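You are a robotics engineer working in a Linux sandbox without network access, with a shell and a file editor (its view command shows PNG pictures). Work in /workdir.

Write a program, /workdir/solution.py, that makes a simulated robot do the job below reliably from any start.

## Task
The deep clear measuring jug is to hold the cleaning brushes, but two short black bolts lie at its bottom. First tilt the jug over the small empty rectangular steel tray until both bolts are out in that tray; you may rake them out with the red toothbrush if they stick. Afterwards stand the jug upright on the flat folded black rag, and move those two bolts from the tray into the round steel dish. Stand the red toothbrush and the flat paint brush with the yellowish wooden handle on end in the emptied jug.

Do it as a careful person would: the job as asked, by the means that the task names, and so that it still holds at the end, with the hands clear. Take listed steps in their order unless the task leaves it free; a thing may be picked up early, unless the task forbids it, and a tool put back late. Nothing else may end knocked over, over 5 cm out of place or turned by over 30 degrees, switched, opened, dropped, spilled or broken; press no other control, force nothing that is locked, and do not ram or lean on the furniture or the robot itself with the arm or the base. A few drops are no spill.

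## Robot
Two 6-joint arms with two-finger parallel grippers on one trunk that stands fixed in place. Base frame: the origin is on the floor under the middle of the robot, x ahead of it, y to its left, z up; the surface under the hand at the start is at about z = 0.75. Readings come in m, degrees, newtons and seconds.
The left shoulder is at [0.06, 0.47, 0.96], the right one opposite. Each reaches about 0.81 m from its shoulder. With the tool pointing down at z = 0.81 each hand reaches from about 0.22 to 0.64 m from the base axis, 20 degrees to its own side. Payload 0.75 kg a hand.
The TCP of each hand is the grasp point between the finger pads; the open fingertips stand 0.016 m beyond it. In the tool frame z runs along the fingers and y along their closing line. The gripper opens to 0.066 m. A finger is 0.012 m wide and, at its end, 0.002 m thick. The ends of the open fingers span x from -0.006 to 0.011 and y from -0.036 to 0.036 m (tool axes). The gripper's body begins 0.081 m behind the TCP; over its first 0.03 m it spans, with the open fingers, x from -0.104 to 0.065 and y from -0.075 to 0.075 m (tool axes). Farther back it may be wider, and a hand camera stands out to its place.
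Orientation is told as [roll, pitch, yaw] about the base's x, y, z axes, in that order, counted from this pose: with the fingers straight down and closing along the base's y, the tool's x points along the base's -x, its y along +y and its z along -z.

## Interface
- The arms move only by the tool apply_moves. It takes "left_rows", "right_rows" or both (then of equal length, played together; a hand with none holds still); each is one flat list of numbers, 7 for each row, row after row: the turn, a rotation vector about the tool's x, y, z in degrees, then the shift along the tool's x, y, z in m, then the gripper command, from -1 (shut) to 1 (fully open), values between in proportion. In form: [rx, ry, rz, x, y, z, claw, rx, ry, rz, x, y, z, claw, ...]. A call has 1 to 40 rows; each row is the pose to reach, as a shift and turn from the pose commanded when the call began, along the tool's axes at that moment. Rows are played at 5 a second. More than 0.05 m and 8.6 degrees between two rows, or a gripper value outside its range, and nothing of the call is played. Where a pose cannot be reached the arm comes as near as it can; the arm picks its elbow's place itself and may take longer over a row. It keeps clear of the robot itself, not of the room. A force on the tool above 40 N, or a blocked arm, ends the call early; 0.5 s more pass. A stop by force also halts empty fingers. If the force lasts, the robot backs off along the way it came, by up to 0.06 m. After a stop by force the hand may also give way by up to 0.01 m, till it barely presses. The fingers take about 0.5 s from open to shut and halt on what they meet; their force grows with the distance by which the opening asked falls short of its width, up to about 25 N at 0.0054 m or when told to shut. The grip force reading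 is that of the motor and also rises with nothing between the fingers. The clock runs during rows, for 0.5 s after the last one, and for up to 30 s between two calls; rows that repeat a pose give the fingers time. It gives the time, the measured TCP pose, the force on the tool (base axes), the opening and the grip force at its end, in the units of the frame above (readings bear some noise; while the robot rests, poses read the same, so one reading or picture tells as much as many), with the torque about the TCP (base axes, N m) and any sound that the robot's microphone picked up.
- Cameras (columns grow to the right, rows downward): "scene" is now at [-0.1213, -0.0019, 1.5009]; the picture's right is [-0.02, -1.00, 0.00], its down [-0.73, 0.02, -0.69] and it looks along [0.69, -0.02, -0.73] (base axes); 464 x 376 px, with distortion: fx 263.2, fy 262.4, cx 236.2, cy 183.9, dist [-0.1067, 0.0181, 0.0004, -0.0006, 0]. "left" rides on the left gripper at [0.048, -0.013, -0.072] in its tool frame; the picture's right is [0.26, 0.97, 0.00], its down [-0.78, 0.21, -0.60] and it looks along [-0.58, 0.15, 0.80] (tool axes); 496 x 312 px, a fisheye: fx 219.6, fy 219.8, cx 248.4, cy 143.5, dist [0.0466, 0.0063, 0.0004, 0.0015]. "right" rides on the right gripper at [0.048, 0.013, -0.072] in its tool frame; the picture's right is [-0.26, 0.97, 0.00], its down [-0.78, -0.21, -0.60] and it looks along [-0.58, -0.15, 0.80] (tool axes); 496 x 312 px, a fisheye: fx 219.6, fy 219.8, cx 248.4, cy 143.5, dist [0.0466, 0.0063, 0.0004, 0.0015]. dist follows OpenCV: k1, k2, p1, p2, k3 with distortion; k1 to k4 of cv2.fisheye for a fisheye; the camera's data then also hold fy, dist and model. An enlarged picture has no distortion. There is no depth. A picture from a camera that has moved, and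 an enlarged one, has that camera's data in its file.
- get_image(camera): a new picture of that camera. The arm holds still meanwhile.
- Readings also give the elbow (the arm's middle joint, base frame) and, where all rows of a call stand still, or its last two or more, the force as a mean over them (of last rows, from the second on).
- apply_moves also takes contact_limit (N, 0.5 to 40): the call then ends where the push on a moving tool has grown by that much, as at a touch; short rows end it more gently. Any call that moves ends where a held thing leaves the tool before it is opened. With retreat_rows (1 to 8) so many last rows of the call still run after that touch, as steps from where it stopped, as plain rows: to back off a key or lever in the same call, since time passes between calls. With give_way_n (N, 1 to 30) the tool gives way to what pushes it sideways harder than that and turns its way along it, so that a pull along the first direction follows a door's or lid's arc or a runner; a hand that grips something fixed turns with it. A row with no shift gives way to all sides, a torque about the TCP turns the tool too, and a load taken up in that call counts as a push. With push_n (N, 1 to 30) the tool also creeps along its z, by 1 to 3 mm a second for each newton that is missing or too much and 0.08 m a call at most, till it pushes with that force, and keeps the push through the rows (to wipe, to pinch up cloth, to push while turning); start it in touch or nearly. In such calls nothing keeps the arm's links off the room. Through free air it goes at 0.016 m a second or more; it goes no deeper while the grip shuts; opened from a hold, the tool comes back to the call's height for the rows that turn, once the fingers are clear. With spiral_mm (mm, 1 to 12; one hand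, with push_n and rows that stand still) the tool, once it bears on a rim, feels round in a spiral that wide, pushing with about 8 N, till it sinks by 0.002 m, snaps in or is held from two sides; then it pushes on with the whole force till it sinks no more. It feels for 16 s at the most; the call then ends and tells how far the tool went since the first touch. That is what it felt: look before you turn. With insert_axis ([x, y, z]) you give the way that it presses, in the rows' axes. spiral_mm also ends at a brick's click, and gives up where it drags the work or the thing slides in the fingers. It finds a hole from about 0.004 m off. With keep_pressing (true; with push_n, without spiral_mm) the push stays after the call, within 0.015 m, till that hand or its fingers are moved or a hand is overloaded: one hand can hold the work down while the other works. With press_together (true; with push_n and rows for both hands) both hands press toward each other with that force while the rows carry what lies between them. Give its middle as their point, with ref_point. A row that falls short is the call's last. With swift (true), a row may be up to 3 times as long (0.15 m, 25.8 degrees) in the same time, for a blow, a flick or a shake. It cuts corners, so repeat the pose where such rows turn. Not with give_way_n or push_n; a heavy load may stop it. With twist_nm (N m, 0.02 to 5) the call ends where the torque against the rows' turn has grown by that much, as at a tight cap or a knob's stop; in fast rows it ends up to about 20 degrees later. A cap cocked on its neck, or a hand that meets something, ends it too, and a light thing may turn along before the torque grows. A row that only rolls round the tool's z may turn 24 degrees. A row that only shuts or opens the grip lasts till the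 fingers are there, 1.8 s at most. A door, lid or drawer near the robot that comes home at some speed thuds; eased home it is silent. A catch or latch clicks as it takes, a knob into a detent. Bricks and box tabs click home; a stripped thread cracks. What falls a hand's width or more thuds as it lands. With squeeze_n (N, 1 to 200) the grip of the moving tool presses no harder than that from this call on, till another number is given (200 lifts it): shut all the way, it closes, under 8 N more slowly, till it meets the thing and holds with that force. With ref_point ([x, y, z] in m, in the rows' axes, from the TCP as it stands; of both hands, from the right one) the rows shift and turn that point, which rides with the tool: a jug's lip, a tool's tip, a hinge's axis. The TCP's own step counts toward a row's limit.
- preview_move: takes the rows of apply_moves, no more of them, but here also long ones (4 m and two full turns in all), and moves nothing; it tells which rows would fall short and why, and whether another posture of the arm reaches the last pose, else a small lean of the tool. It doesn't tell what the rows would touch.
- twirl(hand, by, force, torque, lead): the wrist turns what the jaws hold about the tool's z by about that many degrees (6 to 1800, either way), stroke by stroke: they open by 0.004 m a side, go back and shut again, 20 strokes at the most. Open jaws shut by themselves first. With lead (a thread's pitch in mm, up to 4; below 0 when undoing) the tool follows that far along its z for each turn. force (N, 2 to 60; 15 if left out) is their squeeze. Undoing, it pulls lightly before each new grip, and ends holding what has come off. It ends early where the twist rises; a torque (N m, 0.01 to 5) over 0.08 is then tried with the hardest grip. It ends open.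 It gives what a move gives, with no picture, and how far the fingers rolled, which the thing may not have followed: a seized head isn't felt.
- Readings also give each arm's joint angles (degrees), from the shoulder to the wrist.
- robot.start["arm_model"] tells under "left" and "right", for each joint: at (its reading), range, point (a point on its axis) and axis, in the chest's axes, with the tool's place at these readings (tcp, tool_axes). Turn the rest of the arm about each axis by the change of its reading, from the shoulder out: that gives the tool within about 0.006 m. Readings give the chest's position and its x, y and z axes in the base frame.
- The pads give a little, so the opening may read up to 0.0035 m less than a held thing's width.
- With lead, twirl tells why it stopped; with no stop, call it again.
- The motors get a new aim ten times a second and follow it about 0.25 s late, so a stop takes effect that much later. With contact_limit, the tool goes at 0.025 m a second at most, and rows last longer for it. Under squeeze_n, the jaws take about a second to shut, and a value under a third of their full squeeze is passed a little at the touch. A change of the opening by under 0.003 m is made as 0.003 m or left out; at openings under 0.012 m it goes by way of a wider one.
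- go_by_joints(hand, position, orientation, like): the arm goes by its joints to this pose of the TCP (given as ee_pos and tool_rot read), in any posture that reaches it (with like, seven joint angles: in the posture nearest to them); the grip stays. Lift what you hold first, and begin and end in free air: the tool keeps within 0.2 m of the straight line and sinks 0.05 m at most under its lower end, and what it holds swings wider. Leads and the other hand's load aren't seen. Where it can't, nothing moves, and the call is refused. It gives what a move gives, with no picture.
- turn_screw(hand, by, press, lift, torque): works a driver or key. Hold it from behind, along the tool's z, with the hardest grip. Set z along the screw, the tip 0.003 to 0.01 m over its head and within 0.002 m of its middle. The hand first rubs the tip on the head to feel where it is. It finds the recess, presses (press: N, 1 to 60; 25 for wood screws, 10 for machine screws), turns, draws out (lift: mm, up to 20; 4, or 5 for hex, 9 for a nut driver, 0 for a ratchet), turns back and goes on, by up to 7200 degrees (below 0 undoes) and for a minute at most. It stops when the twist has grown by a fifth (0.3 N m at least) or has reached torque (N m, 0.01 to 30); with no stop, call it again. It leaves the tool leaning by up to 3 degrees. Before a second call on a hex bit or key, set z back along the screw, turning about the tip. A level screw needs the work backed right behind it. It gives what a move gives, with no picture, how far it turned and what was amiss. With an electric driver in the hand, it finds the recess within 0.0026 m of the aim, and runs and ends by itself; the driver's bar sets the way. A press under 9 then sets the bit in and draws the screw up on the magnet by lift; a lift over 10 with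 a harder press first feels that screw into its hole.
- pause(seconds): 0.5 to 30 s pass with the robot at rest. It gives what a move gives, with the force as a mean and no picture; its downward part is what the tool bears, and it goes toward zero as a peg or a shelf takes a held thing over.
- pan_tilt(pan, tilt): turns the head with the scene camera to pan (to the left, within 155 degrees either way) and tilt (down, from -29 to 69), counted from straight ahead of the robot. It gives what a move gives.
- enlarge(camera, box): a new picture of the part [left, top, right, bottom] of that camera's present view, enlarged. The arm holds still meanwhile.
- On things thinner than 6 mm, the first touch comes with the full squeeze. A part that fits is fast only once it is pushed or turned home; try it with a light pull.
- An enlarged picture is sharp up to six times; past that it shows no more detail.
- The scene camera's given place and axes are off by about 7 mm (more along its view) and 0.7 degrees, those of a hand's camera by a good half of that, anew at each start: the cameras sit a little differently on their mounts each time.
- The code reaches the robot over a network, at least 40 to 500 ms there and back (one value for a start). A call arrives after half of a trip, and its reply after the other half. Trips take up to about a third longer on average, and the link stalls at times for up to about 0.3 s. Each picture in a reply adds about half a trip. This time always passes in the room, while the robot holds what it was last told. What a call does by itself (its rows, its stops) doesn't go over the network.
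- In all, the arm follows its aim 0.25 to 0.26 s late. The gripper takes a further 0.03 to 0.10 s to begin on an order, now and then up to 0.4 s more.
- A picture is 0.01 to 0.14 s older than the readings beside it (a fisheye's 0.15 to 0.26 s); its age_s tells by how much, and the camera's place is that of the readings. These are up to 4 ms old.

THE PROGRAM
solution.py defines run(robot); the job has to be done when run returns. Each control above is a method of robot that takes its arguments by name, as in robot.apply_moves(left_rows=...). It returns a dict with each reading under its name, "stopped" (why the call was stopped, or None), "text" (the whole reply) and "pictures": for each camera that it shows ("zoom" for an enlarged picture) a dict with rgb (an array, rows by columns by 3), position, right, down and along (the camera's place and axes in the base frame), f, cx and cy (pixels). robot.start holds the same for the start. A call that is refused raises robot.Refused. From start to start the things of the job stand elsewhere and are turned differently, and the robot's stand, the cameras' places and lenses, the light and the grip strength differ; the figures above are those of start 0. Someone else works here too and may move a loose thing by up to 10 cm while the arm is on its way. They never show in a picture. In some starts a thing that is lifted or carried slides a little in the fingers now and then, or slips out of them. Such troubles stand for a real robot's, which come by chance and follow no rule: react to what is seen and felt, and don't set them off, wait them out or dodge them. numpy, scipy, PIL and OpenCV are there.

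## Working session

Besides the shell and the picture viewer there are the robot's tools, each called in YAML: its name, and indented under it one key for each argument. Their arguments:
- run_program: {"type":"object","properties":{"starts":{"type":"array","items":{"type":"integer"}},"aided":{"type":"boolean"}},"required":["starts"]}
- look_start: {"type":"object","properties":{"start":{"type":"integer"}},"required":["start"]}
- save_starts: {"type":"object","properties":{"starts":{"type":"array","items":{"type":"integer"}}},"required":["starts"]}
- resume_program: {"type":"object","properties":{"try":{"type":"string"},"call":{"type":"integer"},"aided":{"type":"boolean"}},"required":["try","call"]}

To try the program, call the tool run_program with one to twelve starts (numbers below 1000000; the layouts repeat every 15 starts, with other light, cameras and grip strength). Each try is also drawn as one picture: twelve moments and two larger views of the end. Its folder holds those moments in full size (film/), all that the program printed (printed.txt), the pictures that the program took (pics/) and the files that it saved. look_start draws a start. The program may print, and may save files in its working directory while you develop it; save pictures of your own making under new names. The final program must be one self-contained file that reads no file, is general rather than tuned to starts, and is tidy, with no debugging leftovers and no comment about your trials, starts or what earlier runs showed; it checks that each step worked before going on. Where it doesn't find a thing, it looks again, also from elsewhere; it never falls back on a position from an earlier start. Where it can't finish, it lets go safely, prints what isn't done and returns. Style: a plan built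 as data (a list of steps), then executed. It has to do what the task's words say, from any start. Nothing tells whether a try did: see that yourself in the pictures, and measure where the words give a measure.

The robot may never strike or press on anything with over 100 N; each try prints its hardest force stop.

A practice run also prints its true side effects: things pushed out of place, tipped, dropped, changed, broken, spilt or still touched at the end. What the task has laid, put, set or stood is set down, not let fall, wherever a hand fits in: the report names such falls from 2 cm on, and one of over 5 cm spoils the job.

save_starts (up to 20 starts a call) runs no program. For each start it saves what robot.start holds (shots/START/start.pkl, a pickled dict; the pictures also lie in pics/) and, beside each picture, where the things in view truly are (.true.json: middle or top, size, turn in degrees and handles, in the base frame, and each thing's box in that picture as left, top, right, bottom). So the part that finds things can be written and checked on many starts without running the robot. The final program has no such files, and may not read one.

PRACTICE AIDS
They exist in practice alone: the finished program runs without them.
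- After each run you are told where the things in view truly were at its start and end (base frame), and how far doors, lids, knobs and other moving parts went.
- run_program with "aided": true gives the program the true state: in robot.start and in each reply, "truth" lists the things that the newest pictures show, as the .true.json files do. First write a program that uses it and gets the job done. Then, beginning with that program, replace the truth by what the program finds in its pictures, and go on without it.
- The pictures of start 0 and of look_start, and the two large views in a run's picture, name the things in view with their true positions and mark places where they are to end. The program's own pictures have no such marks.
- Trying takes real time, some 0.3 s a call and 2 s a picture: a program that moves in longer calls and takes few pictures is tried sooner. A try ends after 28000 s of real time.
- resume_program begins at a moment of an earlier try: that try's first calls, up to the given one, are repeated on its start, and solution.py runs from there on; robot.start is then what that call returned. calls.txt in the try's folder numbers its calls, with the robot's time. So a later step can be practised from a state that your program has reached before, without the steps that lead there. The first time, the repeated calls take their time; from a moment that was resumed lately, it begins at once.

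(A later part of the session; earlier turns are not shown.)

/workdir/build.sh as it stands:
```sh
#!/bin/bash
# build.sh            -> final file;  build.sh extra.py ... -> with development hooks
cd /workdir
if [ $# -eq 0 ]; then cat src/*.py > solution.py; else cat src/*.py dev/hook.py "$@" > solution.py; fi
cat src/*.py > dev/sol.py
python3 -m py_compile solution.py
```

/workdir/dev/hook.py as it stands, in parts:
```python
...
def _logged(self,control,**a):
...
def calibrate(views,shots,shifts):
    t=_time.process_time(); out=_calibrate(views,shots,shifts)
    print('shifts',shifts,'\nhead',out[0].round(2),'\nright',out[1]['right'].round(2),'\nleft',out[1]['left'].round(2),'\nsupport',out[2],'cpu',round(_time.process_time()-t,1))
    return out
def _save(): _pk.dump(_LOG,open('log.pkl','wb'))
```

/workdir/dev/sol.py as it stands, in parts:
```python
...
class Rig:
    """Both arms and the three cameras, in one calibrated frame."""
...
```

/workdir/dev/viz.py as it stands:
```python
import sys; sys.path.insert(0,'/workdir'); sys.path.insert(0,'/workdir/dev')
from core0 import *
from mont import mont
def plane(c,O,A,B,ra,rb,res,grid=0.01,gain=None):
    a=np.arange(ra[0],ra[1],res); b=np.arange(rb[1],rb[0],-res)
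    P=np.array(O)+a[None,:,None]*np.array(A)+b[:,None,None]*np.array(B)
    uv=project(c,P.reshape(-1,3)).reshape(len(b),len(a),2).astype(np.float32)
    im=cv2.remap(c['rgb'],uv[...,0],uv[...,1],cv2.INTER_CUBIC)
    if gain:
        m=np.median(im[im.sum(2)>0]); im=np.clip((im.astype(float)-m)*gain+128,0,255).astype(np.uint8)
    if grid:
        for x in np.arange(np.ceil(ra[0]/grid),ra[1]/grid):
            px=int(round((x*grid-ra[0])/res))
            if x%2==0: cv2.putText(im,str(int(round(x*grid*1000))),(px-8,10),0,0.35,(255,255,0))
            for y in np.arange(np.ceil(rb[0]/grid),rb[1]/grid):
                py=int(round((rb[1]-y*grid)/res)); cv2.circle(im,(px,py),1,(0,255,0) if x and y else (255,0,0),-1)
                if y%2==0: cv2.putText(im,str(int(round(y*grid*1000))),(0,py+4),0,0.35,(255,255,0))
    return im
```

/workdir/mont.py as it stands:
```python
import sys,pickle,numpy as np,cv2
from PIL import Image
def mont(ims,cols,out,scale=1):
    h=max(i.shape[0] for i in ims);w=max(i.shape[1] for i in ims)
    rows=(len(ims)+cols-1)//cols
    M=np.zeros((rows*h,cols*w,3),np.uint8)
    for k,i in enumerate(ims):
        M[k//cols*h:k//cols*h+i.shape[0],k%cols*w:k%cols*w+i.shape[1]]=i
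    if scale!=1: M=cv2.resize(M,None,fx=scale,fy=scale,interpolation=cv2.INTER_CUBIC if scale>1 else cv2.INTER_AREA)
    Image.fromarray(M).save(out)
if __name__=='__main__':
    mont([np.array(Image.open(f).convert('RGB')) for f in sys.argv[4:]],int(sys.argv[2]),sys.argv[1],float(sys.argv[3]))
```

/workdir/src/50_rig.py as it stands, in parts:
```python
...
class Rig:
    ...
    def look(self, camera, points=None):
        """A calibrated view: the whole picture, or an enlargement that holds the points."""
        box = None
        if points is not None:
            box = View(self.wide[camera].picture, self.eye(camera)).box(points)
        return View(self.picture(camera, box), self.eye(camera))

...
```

run_program:
  starts: [0]
  aided: true

```text
start 0: the program ran to its end; ended at 119 s after 63 calls; force stops 0; side effects: none; picture: runs/007_start0/film.png
truly, at the start (base frame, m): measuring jug middle [0.45, -0.115, 0.822], turned -90.0 degrees; small steel tray middle [0.43, -0.38, 0.766], turned -90.0 degrees; folded dark rag middle [0.397, 0.259, 0.757], turned -101.0 degrees; short bolt middle [0.45, -0.092, 0.759], turned -90.0 degrees; steel parts dish middle [0.725, -0.239, 0.771], turned -97.0 degrees; short bolt middle [0.45, -0.132, 0.759], turned -90.0 degrees; old toothbrush middle [0.34, -0.191, 0.757], turned -90.0 degrees; parts brush middle [0.27, -0.205, 0.754], turned -125.0 degrees; green cloth middle [0.437, -0.605, 0.762], its own corners [[0.346, -0.63, 0.751], [0.424, -0.682, 0.751], [0.491, -0.572, 0.751], [0.333, -0.575, 0.751]], 46% lying open
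truly, at the end (base frame, m): measuring jug middle [0.45, -0.115, 0.822], turned -90.0 degrees; small steel tray middle [0.43, -0.38, 0.766], turned -90.0 degrees; folded dark rag middle [0.397, 0.259, 0.757], turned -101.0 degrees; short bolt middle [0.45, -0.092, 0.759], turned -90.0 degrees; steel parts dish middle [0.725, -0.239, 0.771], turned -97.0 degrees; short bolt middle [0.45, -0.132, 0.759], turned -90.0 degrees; old toothbrush middle [0.34, -0.191, 0.757], turned -90.0 degrees; parts brush middle [0.27, -0.205, 0.754], turned -125.0 degrees; green cloth middle [0.437, -0.605, 0.762], its own corners [[0.346, -0.63, 0.751], [0.424, -0.682, 0.751], [0.491, -0.572, 0.751], [0.333, -0.575, 0.751]], 46% lying open; fork leg middle [0.625, 0.296, 0.772], turned -103.0 degrees; unwashed fork leg middle [0.283, -0.938, 0.772], turned -90.0 degrees
.1 l n=2 p=[0.3   0.149 0.999] z=[-0.7  -0.23 -0.68] q=[ 36.  24.  80.  35. 103. -33.] w=0.0202 gf=0.0 F=[2.6, -2.4, 1.6]
front [ 36.09   23.889  80.632  35.511 103.274  57.391]
  #50 t=105.8 l n=14 p=[0.301 0.15  1.   ] z=[-0.7  -0.23 -0.68] q=[ 36.  24.  80.  36. 103.  57.] w=0.0202 gf=0.0 F=[1.5, -1.8, -0.2]
  #51 t=107.4 l n=3 p=[0.301 0.15  1.   ] z=[-0.7  -0.23 -0.68] q=[ 36.  24.  81.  36. 103.  57.] w=0.0661 gf=0.1 F=[5.3, -3.2, 1.0]
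gap (np.float64(0.0008859236985255266), 0.3653697187668083) [ 0.8  -0.22 -0.31]
  #52 t=108.4 l n=2 p=[0.301 0.15  0.999] z=[-0.7  -0.23 -0.68] q=[ 36.  24.  81.  36. 103.  57.] w=0.0661 gf=0.0 F=[2.4, -1.5, -1.9]
gap (np.float64(0.001106151315017674), 0.064017128174482) [ 0.894  0.168 -0.629]
  #53 t=109.5 l n=2 p=[0.3   0.15  0.999] z=[-0.7  -0.23 -0.68] q=[ 36.  24.  81.  36. 103.  57.] w=0.0661 gf=0.0 F=[3.2, -2.1, -2.8]
gap (np.float64(0.000784641918967591), 0.0867331491440105) [ 0.391 -0.131 -0.668]
  #54 t=110.5 l n=2 p=[0.3   0.15  0.999] z=[-0.7  -0.23 -0.68] q=[ 36.  24.  81.  36. 103.  57.] w=0.0661 gf=0.0 F=[4.8, -3.4, -0.8]
gap (np.float64(0.0007683232722434727), 0.14081110196095503) [-0.119 -0.411 -0.638]
  #55 t=111.6 l n=2 p=[0.3   0.149 0.999] z=[-0.7  -0.23 -0.68] q=[ 36.  24.  81.  36. 103.  57.] w=0.0661 gf=0.0 F=[10.4, -6.1, 1.3]
front [ 36.09   23.889  80.632  35.511 103.274  57.391]
  #57 t=112.8 l n=2 p=[0.3   0.15  0.999] z=[-0.7  -0.23 -0.68] q=[ 36.  24.  81.  36. 103.  57.] w=0.0661 gf=0.1 F=[11.0, -8.4, 3.7]
  #58 t=114.4 l n=3 p=[0.3   0.15  0.999] z=[-0.7  -0.23 -0.68] q=[ 36.  24.  81.  36. 103.  57.] w=0.0118 gf=0.1 F=[3.7, -3.3, 1.5]
gap (np.float64(0.0006889963076418642), 0.4021701997037828) [-0.204 -0.361 -0.55 ]
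  #59 t=115.5 l n=2 p=[0.3   0.15  0.999] z=[-0.7  -0.23 -0.68] q=[ 36.  24.  81.  36. 103.  57.] w=0.0118 gf=0.1 F=[5.0, -3.2, 0.4]
gap (np.float64(0.0007274523468268173), 0.28180473303286807) [ 0.205  0.231 -0.659]
  #60 t=116.5 l n=2 p=[0.3   0.15  0.999] z=[-0.7  -0.23 -0.68] q=[ 36.  24.  81.  36. 103.  58.] w=0.0118 gf=0.0 F=[0.1, 0.5, -2.1]
gap (np.float64(0.0007274523468269091), 0.43541674704021294) [ 0.205  0.231 -0.659]
  #61 t=117.5 l n=2 p=[0.3   0.15  0.999] z=[-0.7  -0.23 -0.68] q=[ 36.  24.  81.  36. 103.  58.] w=0.0118 gf=0.0 F=[2.9, -0.9, -1.5]
gap (np.float64(0.0009568908492869724), 0.4142278643417702) [ 0.383  0.443 -0.757]
  #62 t=118.6 l n=2 p=[0.3   0.15  0.999] z=[-0.7  -0.23 -0.68] q=[ 36.  24.  81.  36. 103.  58.] w=0.0118 gf=0.1 F=[1.6, -0.2, -2.2]
```

```bash
cd /workdir; R=$(ls -d runs/* | tail -1); cat $R/printed.txt | cut -c1-170 | grep -v "^  #" ; python3 - $R <<'E'
import pickle,sys
sys.path.insert(0,'dev')
from viz import *
from sol import *
L=pickle.load(open(sys.argv[1]+'/log.pkl','rb'))
ims=[]
for l,A in zip(L[-3:],([1,0,0],[0,1,0],[0,1,0])):
    rd=l['read']; class_=type('R',(),dict(start=dict(rd,pictures=pickle.load(open('shots/0/start.pkl','rb'))['pictures']))); rig=Rig(class_); a=rig.arms['left']; a.errors=l['errors']['left']; P=a.pose
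    c=dict(l['pic']); c['position']=l['eye'][0]; c['right'],c['down'],c['along']=l['eye'][1].T
    c['rgb']=(255*(c['rgb']/255.)**0.5).astype(np.uint8)
    ims.append(plane(c,P.p,P.R@A,-P.R[:,2],(-.12,.1),(-.03,.19),0.00035))
mont(ims,3,'v/a.png')
E
```

```text
shifts {'right': array([-3.375, -4.302,  8.257]), 'left': array([ 2.224,  3.035, -6.999])} 
head [-8.93  5.33  9.05  0.05  0.08 -0.42] 
right [ 0.1  -0.03  0.02 -1.62  3.67  0.01  2.9  -1.43 -1.9  -3.91 -3.26  8.38 -0.03 -0.14 -0.16] 
left [-0.21  0.06  0.12  2.22  0.77 -3.5   1.07 -0.94  2.15  2.41  3.19 -7.3  -0.35  0.07  0.01] 
support [151, 162, 288, 129, 275, 140, 136, 417, 248, 351] cpu 23.4
side [ 36.09   23.889  80.632  35.511 103.274 -32.609]
gap (np.float64(0.0045788750719283075), 0.5005680639397689) [-0.854  1.469  4.252]
gap (np.float64(0.0008285817950328509), 0.29010391000146074) [ 0.697  0.38  -0.237]
gap (np.float64(0.000654596973547742), 0.2976763222271195) [ 0.285 -0.534 -0.248]
gap (np.float64(0.001229368120701123), 0.12804426103056038) [ 0.357 -0.658 -0.975]
front [ 36.09   23.889  80.632  35.511 103.274  57.391]
gap (np.float64(0.0008859236985255266), 0.3653697187668083) [ 0.8  -0.22 -0.31]
gap (np.float64(0.001106151315017674), 0.064017128174482) [ 0.894  0.168 -0.629]
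gap (np.float64(0.000784641918967591), 0.0867331491440105) [ 0.391 -0.131 -0.668]
gap (np.float64(0.0007683232722434727), 0.14081110196095503) [-0.119 -0.411 -0.638]
front [ 36.09   23.889  80.632  35.511 103.274  57.391]
gap (np.float64(0.0006889963076418642), 0.4021701997037828) [-0.204 -0.361 -0.55 ]
gap (np.float64(0.0007274523468268173), 0.28180473303286807) [ 0.205  0.231 -0.659]
gap (np.float64(0.0007274523468269091), 0.43541674704021294) [ 0.205  0.231 -0.659]
gap (np.float64(0.0009568908492869724), 0.4142278643417702) [ 0.383  0.443 -0.757]
```

View /workdir/v/a.png

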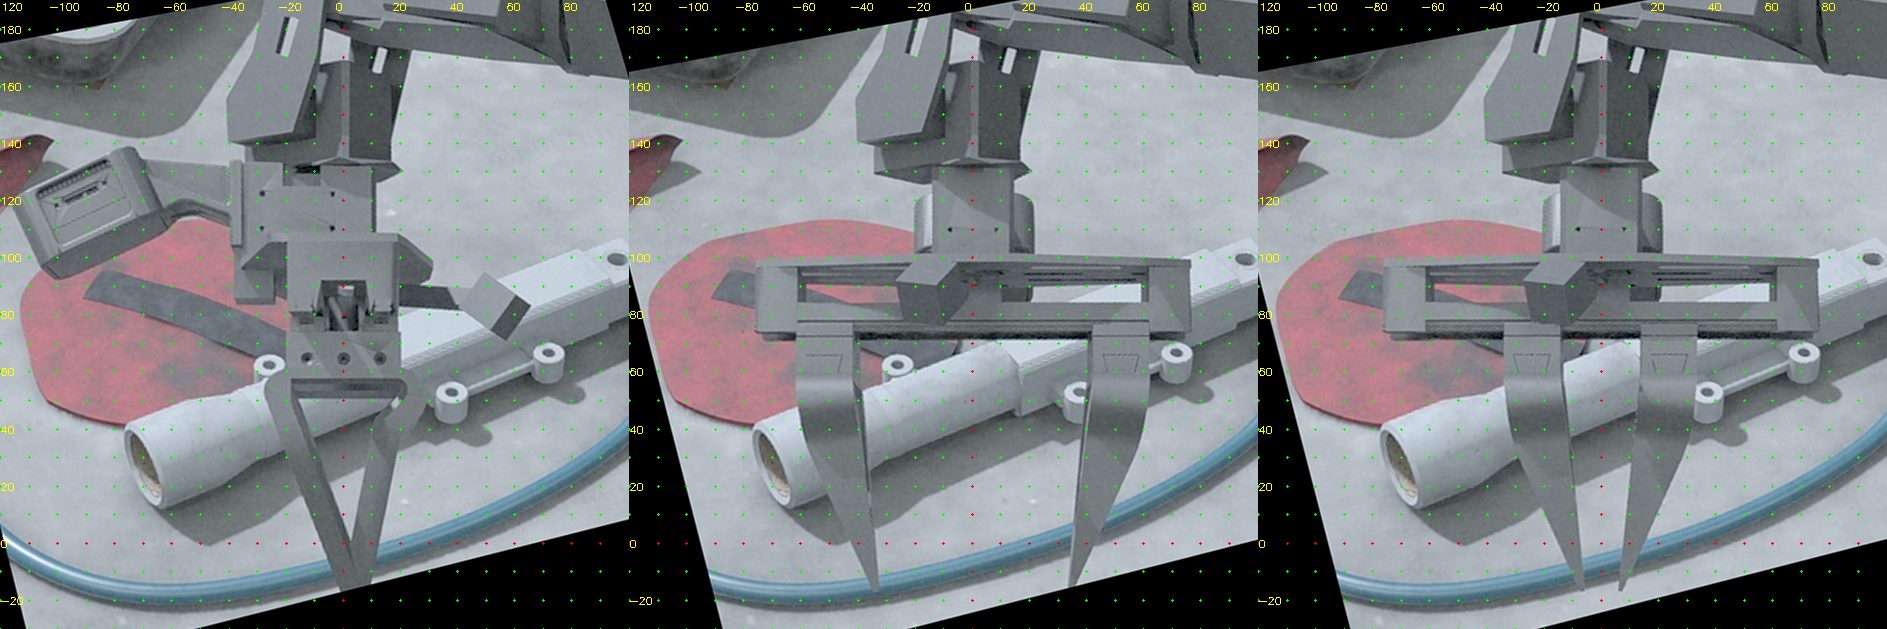

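```bash
cd /workdir; cat >> dev/hook.py <<'E'
import builtins as _b
_out=None
def print(*a,**k):
    global _out
    if _out is None: _out=open('out.txt','w')
    _b.print(*a,**k,file=_out,flush=True)
E
cat > dev/e5.py <<'E'
def run(robot):
    rig=Rig(robot)
    try:
        rig.calibrate()
        _logged.tag='after'
        rig.look('scene')
    finally: _save()
E
./build.sh dev/e5.py
```

```text
(no output)
```

run_program:
  starts: [2,3,5,6,7,8,10,11,13]
  aided: true

```text
start 2: the program ran to its end; ended at 92 s after 43 calls; force stops 0; side effects: none; picture: runs/008_start2/film.png
truly, at the start (base frame, m): measuring jug middle [0.45, -0.115, 0.822], turned -90.0 degrees; small steel tray middle [0.43, -0.38, 0.766], turned -90.0 degrees; folded dark rag middle [0.362, 0.16, 0.757], turned 18.0 degrees; short bolt middle [0.45, -0.092, 0.759], turned -90.0 degrees; steel parts dish middle [0.713, -0.179, 0.771], turned -47.0 degrees; short bolt middle [0.45, -0.132, 0.759], turned -90.0 degrees; old toothbrush middle [0.34, -0.191, 0.757], turned -90.0 degrees; parts brush middle [0.28, -0.257, 0.754], turned -90.0 degrees; green cloth middle [0.437, -0.605, 0.762], its own corners [[0.346, -0.63, 0.751], [0.424, -0.682, 0.751], [0.491, -0.572, 0.751], [0.333, -0.575, 0.751]], 46% lying open
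truly, at the end (base frame, m): measuring jug middle [0.45, -0.115, 0.822], turned -90.0 degrees; small steel tray middle [0.43, -0.38, 0.766], turned -90.0 degrees; folded dark rag middle [0.362, 0.16, 0.757], turned 18.0 degrees; short bolt middle [0.45, -0.092, 0.759], turned -90.0 degrees; steel parts dish middle [0.713, -0.179, 0.771], turned -47.0 degrees; short bolt middle [0.45, -0.132, 0.759], turned -90.0 degrees; old toothbrush middle [0.34, -0.191, 0.757], turned -90.0 degrees; parts brush middle [0.28, -0.257, 0.754], turned -90.0 degrees; green cloth middle [0.437, -0.605, 0.762], its own corners [[0.346, -0.63, 0.751], [0.424, -0.682, 0.751], [0.491, -0.572, 0.751], [0.333, -0.575, 0.751]], 46% lying open; red screwdriver middle [0.527, 0.63, 0.77], turned -32.0 degrees; unwashed fork leg middle [0.283, -0.938, 0.772], turned -90.0 degrees; ratchet handle middle [0.579, 0.722, 0.804], turned -165.0 degrees; club hammer middle [0.662, 0.707, 0.789], turned -163.0 degrees

start 3: the program ran to its end; ended at 92 s after 43 calls; force stops 0; side effects: none; picture: runs/008_start3/film.png
truly, at the start (base frame, m): measuring jug middle [0.45, -0.015, 0.822], turned -90.0 degrees; small steel tray middle [0.43, -0.28, 0.766], turned -90.0 degrees; folded dark rag middle [0.349, 0.338, 0.757], turned -61.0 degrees; short bolt middle [0.45, 0.007, 0.759], turned -90.0 degrees; steel parts dish middle [0.711, -0.215, 0.771], turned -90.0 degrees; old toothbrush middle [0.281, -0.036, 0.757], turned -125.0 degrees; parts brush middle [0.239, -0.225, 0.754], turned -89.0 degrees
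truly, at the end (base frame, m): measuring jug middle [0.45, -0.015, 0.822], turned -90.0 degrees; small steel tray middle [0.43, -0.28, 0.766], turned -90.0 degrees; folded dark rag middle [0.349, 0.338, 0.757], turned -61.0 degrees; short bolt middle [0.45, 0.007, 0.759], turned -90.0 degrees; steel parts dish middle [0.711, -0.215, 0.771], turned -90.0 degrees; short bolt middle [0.45, -0.033, 0.759], turned -90.0 degrees; old toothbrush middle [0.281, -0.036, 0.757], turned -125.0 degrees; parts brush middle [0.239, -0.225, 0.754], turned -89.0 degrees; unwashed fork leg middle [0.283, -0.838, 0.772], turned -90.0 degrees; green cloth middle [0.437, -0.506, 0.762], its own corners [[0.346, -0.53, 0.751], [0.424, -0.582, 0.751], [0.491, -0.472, 0.751], [0.333, -0.475, 0.751]], 46% lying open; red screwdriver middle [0.527, 0.73, 0.77], turned -32.0 degrees; fork inner tube middle [0.372, -0.89, 0.762], turned 0.0 degrees; fork inner tube middle [0.412, -0.89, 0.762], turned 0.0 degrees

start 5: the program ran to its end; ended at 98 s after 43 calls; force stops 0; side effects: none; picture: runs/008_start5/film.png
truly, at the start (base frame, m): measuring jug middle [0.45, -0.015, 0.822], turned -90.0 degrees; small steel tray middle [0.43, -0.28, 0.766], turned -90.0 degrees; folded dark rag middle [0.343, 0.282, 0.757], turned 167.0 degrees; steel parts dish middle [0.642, -0.065, 0.771], turned -93.0 degrees; old toothbrush middle [0.295, 0.038, 0.757], turned 0.0 degrees; parts brush middle [0.276, -0.117, 0.754], turned 176.0 degrees
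truly, at the end (base frame, m): measuring jug middle [0.45, -0.015, 0.822], turned -90.0 degrees; small steel tray middle [0.43, -0.28, 0.766], turned -90.0 degrees; folded dark rag middle [0.343, 0.282, 0.757], turned 167.0 degrees; short bolt middle [0.45, 0.007, 0.759], turned -90.0 degrees; steel parts dish middle [0.642, -0.065, 0.771], turned -93.0 degrees; short bolt middle [0.45, -0.033, 0.759], turned -90.0 degrees; old toothbrush middle [0.295, 0.038, 0.757], turned 0.0 degrees; parts brush middle [0.276, -0.117, 0.754], turned 176.0 degrees; unwashed fork leg middle [0.283, -0.838, 0.772], turned -90.0 degrees; green cloth middle [0.437, -0.506, 0.762], its own corners [[0.346, -0.53, 0.751], [0.424, -0.582, 0.751], [0.491, -0.472, 0.751], [0.333, -0.475, 0.751]], 46% lying open; red screwdriver middle [0.527, 0.73, 0.77], turned -32.0 degrees; fork inner tube middle [0.372, -0.89, 0.762], turned 0.0 degrees; fork inner tube middle [0.412, -0.89, 0.762], turned 0.0 degrees

start 6: the program ran to its end; ended at 95 s after 43 calls; force stops 0; side effects: none; picture: runs/008_start6/film.png
truly, at the start (base frame, m): measuring jug middle [0.45, -0.015, 0.822], turned -90.0 degrees; small steel tray middle [0.47, -0.266, 0.766], turned 177.0 degrees; folded dark rag middle [0.353, 0.28, 0.757], turned -33.0 degrees; short bolt middle [0.45, 0.007, 0.759], turned -90.0 degrees; steel parts dish middle [0.707, -0.151, 0.771], turned -125.0 degrees; old toothbrush middle [0.34, -0.092, 0.757], turned -90.0 degrees; parts brush middle [0.276, -0.107, 0.754], turned 90.0 degrees
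truly, at the end (base frame, m): measuring jug middle [0.45, -0.015, 0.822], turned -90.0 degrees; small steel tray middle [0.47, -0.266, 0.766], turned 177.0 degrees; folded dark rag middle [0.353, 0.28, 0.757], turned -33.0 degrees; short bolt middle [0.45, 0.007, 0.759], turned -90.0 degrees; steel parts dish middle [0.707, -0.151, 0.771], turned -125.0 degrees; short bolt middle [0.45, -0.033, 0.759], turned -90.0 degrees; old toothbrush middle [0.34, -0.092, 0.757], turned -90.0 degrees; parts brush middle [0.276, -0.107, 0.754], turned 90.0 degrees; unwashed fork leg middle [0.283, -0.838, 0.772], turned -90.0 degrees; green cloth middle [0.437, -0.506, 0.762], its own corners [[0.346, -0.53, 0.751], [0.424, -0.582, 0.751], [0.491, -0.472, 0.751], [0.333, -0.475, 0.751]], 46% lying open; red screwdriver middle [0.527, 0.73, 0.77], turned -32.0 degrees; fork inner tube middle [0.372, -0.89, 0.762], turned 0.0 degrees; fork inner tube middle [0.412, -0.89, 0.762], turned 0.0 degrees

start 7: the program ran to its end; ended at 89 s after 43 calls; force stops 0; side effects: none; picture: runs/008_start7/film.png
truly, at the start (base frame, m): measuring jug middle [0.45, -0.015, 0.822], turned -90.0 degrees; small steel tray middle [0.43, -0.28, 0.766], turned -90.0 degrees; folded dark rag middle [0.383, 0.216, 0.757], turned 6.0 degrees; steel parts dish middle [0.702, -0.147, 0.771], turned 81.0 degrees; old toothbrush middle [0.34, -0.078, 0.757], turned -84.0 degrees; parts brush middle [0.275, -0.1, 0.754], turned -140.0 degrees
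truly, at the end (base frame, m): measuring jug middle [0.45, -0.015, 0.822], turned -90.0 degrees; small steel tray middle [0.43, -0.28, 0.766], turned -90.0 degrees; folded dark rag middle [0.383, 0.216, 0.757], turned 6.0 degrees; short bolt middle [0.45, 0.007, 0.759], turned -90.0 degrees; steel parts dish middle [0.702, -0.147, 0.771], turned 81.0 degrees; short bolt middle [0.45, -0.033, 0.759], turned -90.0 degrees; old toothbrush middle [0.34, -0.078, 0.757], turned -84.0 degrees; parts brush middle [0.275, -0.1, 0.754], turned -140.0 degrees; unwashed fork leg middle [0.283, -0.838, 0.772], turned -90.0 degrees; green cloth middle [0.437, -0.506, 0.762], its own corners [[0.346, -0.53, 0.751], [0.424, -0.582, 0.751], [0.491, -0.472, 0.751], [0.333, -0.475, 0.751]], 46% lying open; red screwdriver middle [0.527, 0.73, 0.77], turned -32.0 degrees; fork inner tube middle [0.372, -0.89, 0.762], turned 0.0 degrees; fork inner tube middle [0.412, -0.89, 0.762], turned 0.0 degrees

start 8: the program ran to its end; ended at 93 s after 43 calls; force stops 0; side effects: none; picture: runs/008_start8/film.png
truly, at the start (base frame, m): measuring jug middle [0.45, -0.115, 0.822], turned -90.0 degrees; small steel tray middle [0.43, -0.38, 0.766], turned -90.0 degrees; folded dark rag middle [0.356, 0.153, 0.757], turned 164.0 degrees; steel parts dish middle [0.712, -0.185, 0.771], turned 132.0 degrees; old toothbrush middle [0.289, -0.1, 0.757], turned 128.0 degrees; parts brush middle [0.248, -0.297, 0.754], turned -89.0 degrees
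truly, at the end (base frame, m): measuring jug middle [0.45, -0.115, 0.822], turned -90.0 degrees; small steel tray middle [0.43, -0.38, 0.766], turned -90.0 degrees; folded dark rag middle [0.356, 0.153, 0.757], turned 164.0 degrees; short bolt middle [0.45, -0.092, 0.759], turned -90.0 degrees; steel parts dish middle [0.712, -0.185, 0.771], turned 132.0 degrees; short bolt middle [0.45, -0.132, 0.759], turned -90.0 degrees; old toothbrush middle [0.289, -0.1, 0.757], turned 128.0 degrees; parts brush middle [0.248, -0.297, 0.754], turned -89.0 degrees; green cloth middle [0.437, -0.605, 0.762], its own corners [[0.346, -0.63, 0.751], [0.424, -0.682, 0.751], [0.491, -0.572, 0.751], [0.333, -0.575, 0.751]], 46% lying open; red screwdriver middle [0.527, 0.63, 0.77], turned -32.0 degrees; unwashed fork leg middle [0.283, -0.938, 0.772], turned -90.0 degrees; ratchet handle middle [0.579, 0.722, 0.804], turned -165.0 degrees; club hammer middle [0.662, 0.707, 0.789], turned -163.0 degrees

start 10: the program ran to its end; ended at 88 s after 43 calls; force stops 0; side effects: none; picture: runs/008_start10/film.png
truly, at the start (base frame, m): measuring jug middle [0.45, -0.115, 0.822], turned -90.0 degrees; small steel tray middle [0.43, -0.38, 0.766], turned -90.0 degrees; folded dark rag middle [0.336, 0.141, 0.757], turned -75.0 degrees; steel parts dish middle [0.744, -0.264, 0.771], turned -90.0 degrees; old toothbrush middle [0.292, -0.106, 0.757], turned -146.0 degrees; parts brush middle [0.28, -0.257, 0.754], turned -90.0 degrees
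truly, at the end (base frame, m): measuring jug middle [0.45, -0.115, 0.822], turned -90.0 degrees; small steel tray middle [0.43, -0.38, 0.766], turned -90.0 degrees; folded dark rag middle [0.336, 0.141, 0.757], turned -75.0 degrees; short bolt middle [0.45, -0.092, 0.759], turned -90.0 degrees; steel parts dish middle [0.744, -0.264, 0.771], turned -90.0 degrees; short bolt middle [0.45, -0.132, 0.759], turned -90.0 degrees; old toothbrush middle [0.292, -0.106, 0.757], turned -146.0 degrees; parts brush middle [0.28, -0.257, 0.754], turned -90.0 degrees; green cloth middle [0.437, -0.605, 0.762], its own corners [[0.346, -0.63, 0.751], [0.424, -0.682, 0.751], [0.491, -0.572, 0.751], [0.333, -0.575, 0.751]], 46% lying open; red screwdriver middle [0.527, 0.63, 0.77], turned -32.0 degrees; unwashed fork leg middle [0.283, -0.938, 0.772], turned -90.0 degrees; ratchet handle middle [0.579, 0.722, 0.804], turned -165.0 degrees; club hammer middle [0.662, 0.707, 0.789], turned -163.0 degrees

start 11: the program ran to its end; ended at 99 s after 43 calls; force stops 0; side effects: none; picture: runs/008_start11/film.png
truly, at the start (base frame, m): measuring jug middle [0.45, 0.085, 0.822], turned -90.0 degrees; small steel tray middle [0.43, -0.18, 0.766], turned -90.0 degrees; folded dark rag middle [0.33, 0.436, 0.757], turned -80.0 degrees; short bolt middle [0.45, 0.108, 0.759], turned -90.0 degrees; steel parts dish middle [0.61, 0.06, 0.771], turned -92.0 degrees; short bolt middle [0.45, 0.068, 0.759], turned -90.0 degrees; old toothbrush middle [0.34, 0.009, 0.757], turned -90.0 degrees; parts brush middle [0.268, 0.023, 0.754], turned 130.0 degrees
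truly, at the end (base frame, m): measuring jug middle [0.45, 0.085, 0.822], turned -90.0 degrees; small steel tray middle [0.43, -0.18, 0.766], turned -90.0 degrees; folded dark rag middle [0.33, 0.436, 0.757], turned -80.0 degrees; short bolt middle [0.45, 0.108, 0.759], turned -90.0 degrees; steel parts dish middle [0.61, 0.06, 0.771], turned -92.0 degrees; short bolt middle [0.45, 0.068, 0.759], turned -90.0 degrees; old toothbrush middle [0.34, 0.009, 0.757], turned -90.0 degrees; parts brush middle [0.268, 0.023, 0.754], turned 130.0 degrees; unwashed fork leg middle [0.283, -0.738, 0.772], turned -90.0 degrees; fork inner tube middle [0.373, -0.79, 0.762], turned 0.0 degrees; fork inner tube middle [0.413, -0.79, 0.762], turned 0.0 degrees; fork spring middle [0.457, -0.8, 0.758], turned 0.0 degrees; fork spring middle [0.485, -0.8, 0.758], turned 0.0 degrees; green cloth middle [0.437, -0.405, 0.762], its own corners [[0.346, -0.43, 0.751], [0.424, -0.482, 0.751], [0.491, -0.372, 0.751], [0.333, -0.375, 0.751]], 46% lying open

start 13: the program ran to its end; ended at 97 s after 43 calls; force stops 0; side effects: none; picture: runs/008_start13/film.png
truly, at the start (base frame, m): measuring jug middle [0.45, -0.115, 0.822], turned -90.0 degrees; small steel tray middle [0.43, -0.38, 0.766], turned -90.0 degrees; folded dark rag middle [0.399, 0.237, 0.757], turned -109.0 degrees; steel parts dish middle [0.715, -0.173, 0.771], turned -26.0 degrees; old toothbrush middle [0.292, -0.109, 0.757], turned 166.0 degrees; parts brush middle [0.28, -0.257, 0.754], turned -90.0 degrees
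truly, at the end (base frame, m): measuring jug middle [0.45, -0.115, 0.822], turned -90.0 degrees; small steel tray middle [0.43, -0.38, 0.766], turned -90.0 degrees; folded dark rag middle [0.399, 0.237, 0.757], turned -109.0 degrees; short bolt middle [0.45, -0.092, 0.759], turned -90.0 degrees; steel parts dish middle [0.715, -0.173, 0.771], turned -26.0 degrees; short bolt middle [0.45, -0.132, 0.759], turned -90.0 degrees; old toothbrush middle [0.292, -0.109, 0.757], turned 166.0 degrees; parts brush middle [0.28, -0.257, 0.754], turned -90.0 degrees; green cloth middle [0.437, -0.605, 0.762], its own corners [[0.346, -0.63, 0.751], [0.424, -0.682, 0.751], [0.491, -0.572, 0.751], [0.333, -0.575, 0.751]], 46% lying open; red screwdriver middle [0.527, 0.63, 0.77], turned -32.0 degrees; unwashed fork leg middle [0.283, -0.938, 0.772], turned -90.0 degrees; ratchet handle middle [0.579, 0.722, 0.804], turned -165.0 degrees; club hammer middle [0.662, 0.707, 0.789], turned -163.0 degrees
```

```bash
cd /workdir; for r in runs/008*; do echo $r; grep -v "^  #" $r/out.txt | grep -v shifts; done
```

```text
runs/008_start10
head [ 7.47  2.43  3.11 -1.17 -0.24 -0.26] 
right [-0.7  -0.16  0.07  3.29  0.68  1.23  4.18 -0.42  0.93  1.31  1.08  2.72 -0.07 -0.17 -0.09] 
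left [ 0.48  0.06 -0.23 -2.7  -0.9   1.19 -7.5  -0.66 -2.01 -4.69  1.69 -2.3   0.05 -0.12 -0.09] 
support [207, 255, 293, 199, 260, 148, 156, 351, 221, 366] cpu 22.9
runs/008_start11
head [ 4.83  0.68 -5.39 -0.02 -0.   -0.27] 
right [ 0.89 -0.03  0.05 -3.73  1.23  0.8  -0.15  1.58 -0.85 -6.64 -2.72  6.95 -0.04 -0.23 -0.02] 
left [ 0.84  0.17 -0.21 -1.46 -0.86 -3.88 -2.   -1.88  0.2  -4.9   2.43  2.49 -0.26  0.05  0.13] 
support [350, 272, 188, 133, 310, 270, 226, 279, 137, 265] cpu 24.5
runs/008_start13
head [ 2.9  -1.87 11.22 -0.54  0.08  0.03] 
right [ 0.45  0.08 -0.02 -1.29 -2.76  4.57 -0.7   0.23  1.27 -3.8  -1.27  1.84 -0.3  -0.11 -0.02] 
left [  0.51  -0.16   0.13  -1.36  -3.47   0.7   -0.59   0.6   -0.22   5.44  -6.2  -12.02  -0.19   0.02   0.05] 
support [181, 48, 309, 112, 189, 123, 67, 376, 223, 265] cpu 24.4
runs/008_start2
head [-3.13 -1.29  1.18 -0.86  0.28 -0.43] 
right [ 0.5   0.11 -0.09 -3.52  0.77 -1.48 -6.19 -0.35 -1.16 -1.63 -0.23  9.5  -0.17  0.13 -0.09] 
left [-1.67 -0.19 -0.33  6.99  2.18  1.22  7.58  0.92 -0.3   2.86  0.74 -1.72  0.32 -0.22 -0.09] 
support [223, 230, 301, 184, 237, 166, 194, 473, 265, 460] cpu 25.2
runs/008_start3
head [ 0.36  0.36  2.29 -0.65 -0.18  0.88] 
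right [-0.94 -0.15  0.17  4.   -1.21  4.88 -0.78 -1.14  0.6   1.13 -1.8   4.22  0.18  0.13 -0.18] 
left [-0.24  0.    0.02 -0.36  1.43  3.01  0.62  0.98 -0.61 -1.17  0.65  2.33  0.02 -0.49 -0.12] 
support [207, 203, 274, 181, 262, 202, 317, 359, 192, 413] cpu 23.6
runs/008_start5
head [ 3.58  3.54  3.02  0.   -0.05  0.76] 
right [-0.21  0.1  -0.13  1.83 -2.53 -1.4   0.15  1.01  1.96  5.78 -1.41 -0.39  0.02 -0.24  0.07] 
left [ 0.71  0.14 -0.37 -4.17 -0.34  1.47 -1.75 -2.58 -1.72 -1.26  1.07  6.03 -0.21  0.07  0.06] 
support [328, 211, 204, 198, 211, 218, 302, 274, 241, 323] cpu 26.0
runs/008_start6
head [ 3.55 -0.79 -0.06  0.82 -0.7  -0.44] 
right [ 0.17  0.04 -0.21 -1.09 -0.05  4.19 -3.59  0.23 -0.46 -3.14 -3.52 -3.75 -0.13 -0.04  0.12] 
left [-0.98 -0.09 -0.06  3.58  0.33 -1.46  2.01  0.12 -0.04 -4.55  2.23  4.82 -0.09  0.13  0.01] 
support [202, 91, 279, 137, 214, 97, 201, 340, 138, 354] cpu 21.6
runs/008_start7
head [ -0.23 -11.23   6.61   0.23   0.09   0.23] 
right [ 0.32  0.1  -0.19 -0.94 -0.84 -2.67 -2.69  3.35 -0.27  5.23  0.11  0.23  0.43  0.07 -0.24] 
left [ 0.11 -0.04  0.25 -0.48  0.19 -1.08  2.79  1.65  1.11 -0.67  1.1  -3.49 -0.06 -0.06 -0.11] 
support [239, 158, 231, 160, 255, 191, 229, 331, 234, 367] cpu 22.0
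runs/008_start8
head [ 3.83 -3.29 -3.84 -0.26  0.64  0.45] 
right [-0.01  0.12 -0.17 -0.34  0.72  0.31 -2.99  0.89  0.79 -1.91 -1.19  3.78 -0.22 -0.19 -0.06] 
left [-0.03  0.04 -0.    0.2   1.23  2.43  1.29  0.57  0.63 -2.34 -3.77 -2.3  -0.03 -0.12 -0.06] 
support [200, 109, 292, 166, 180, 59, 0, 436, 192, 335] cpu 26.1
```

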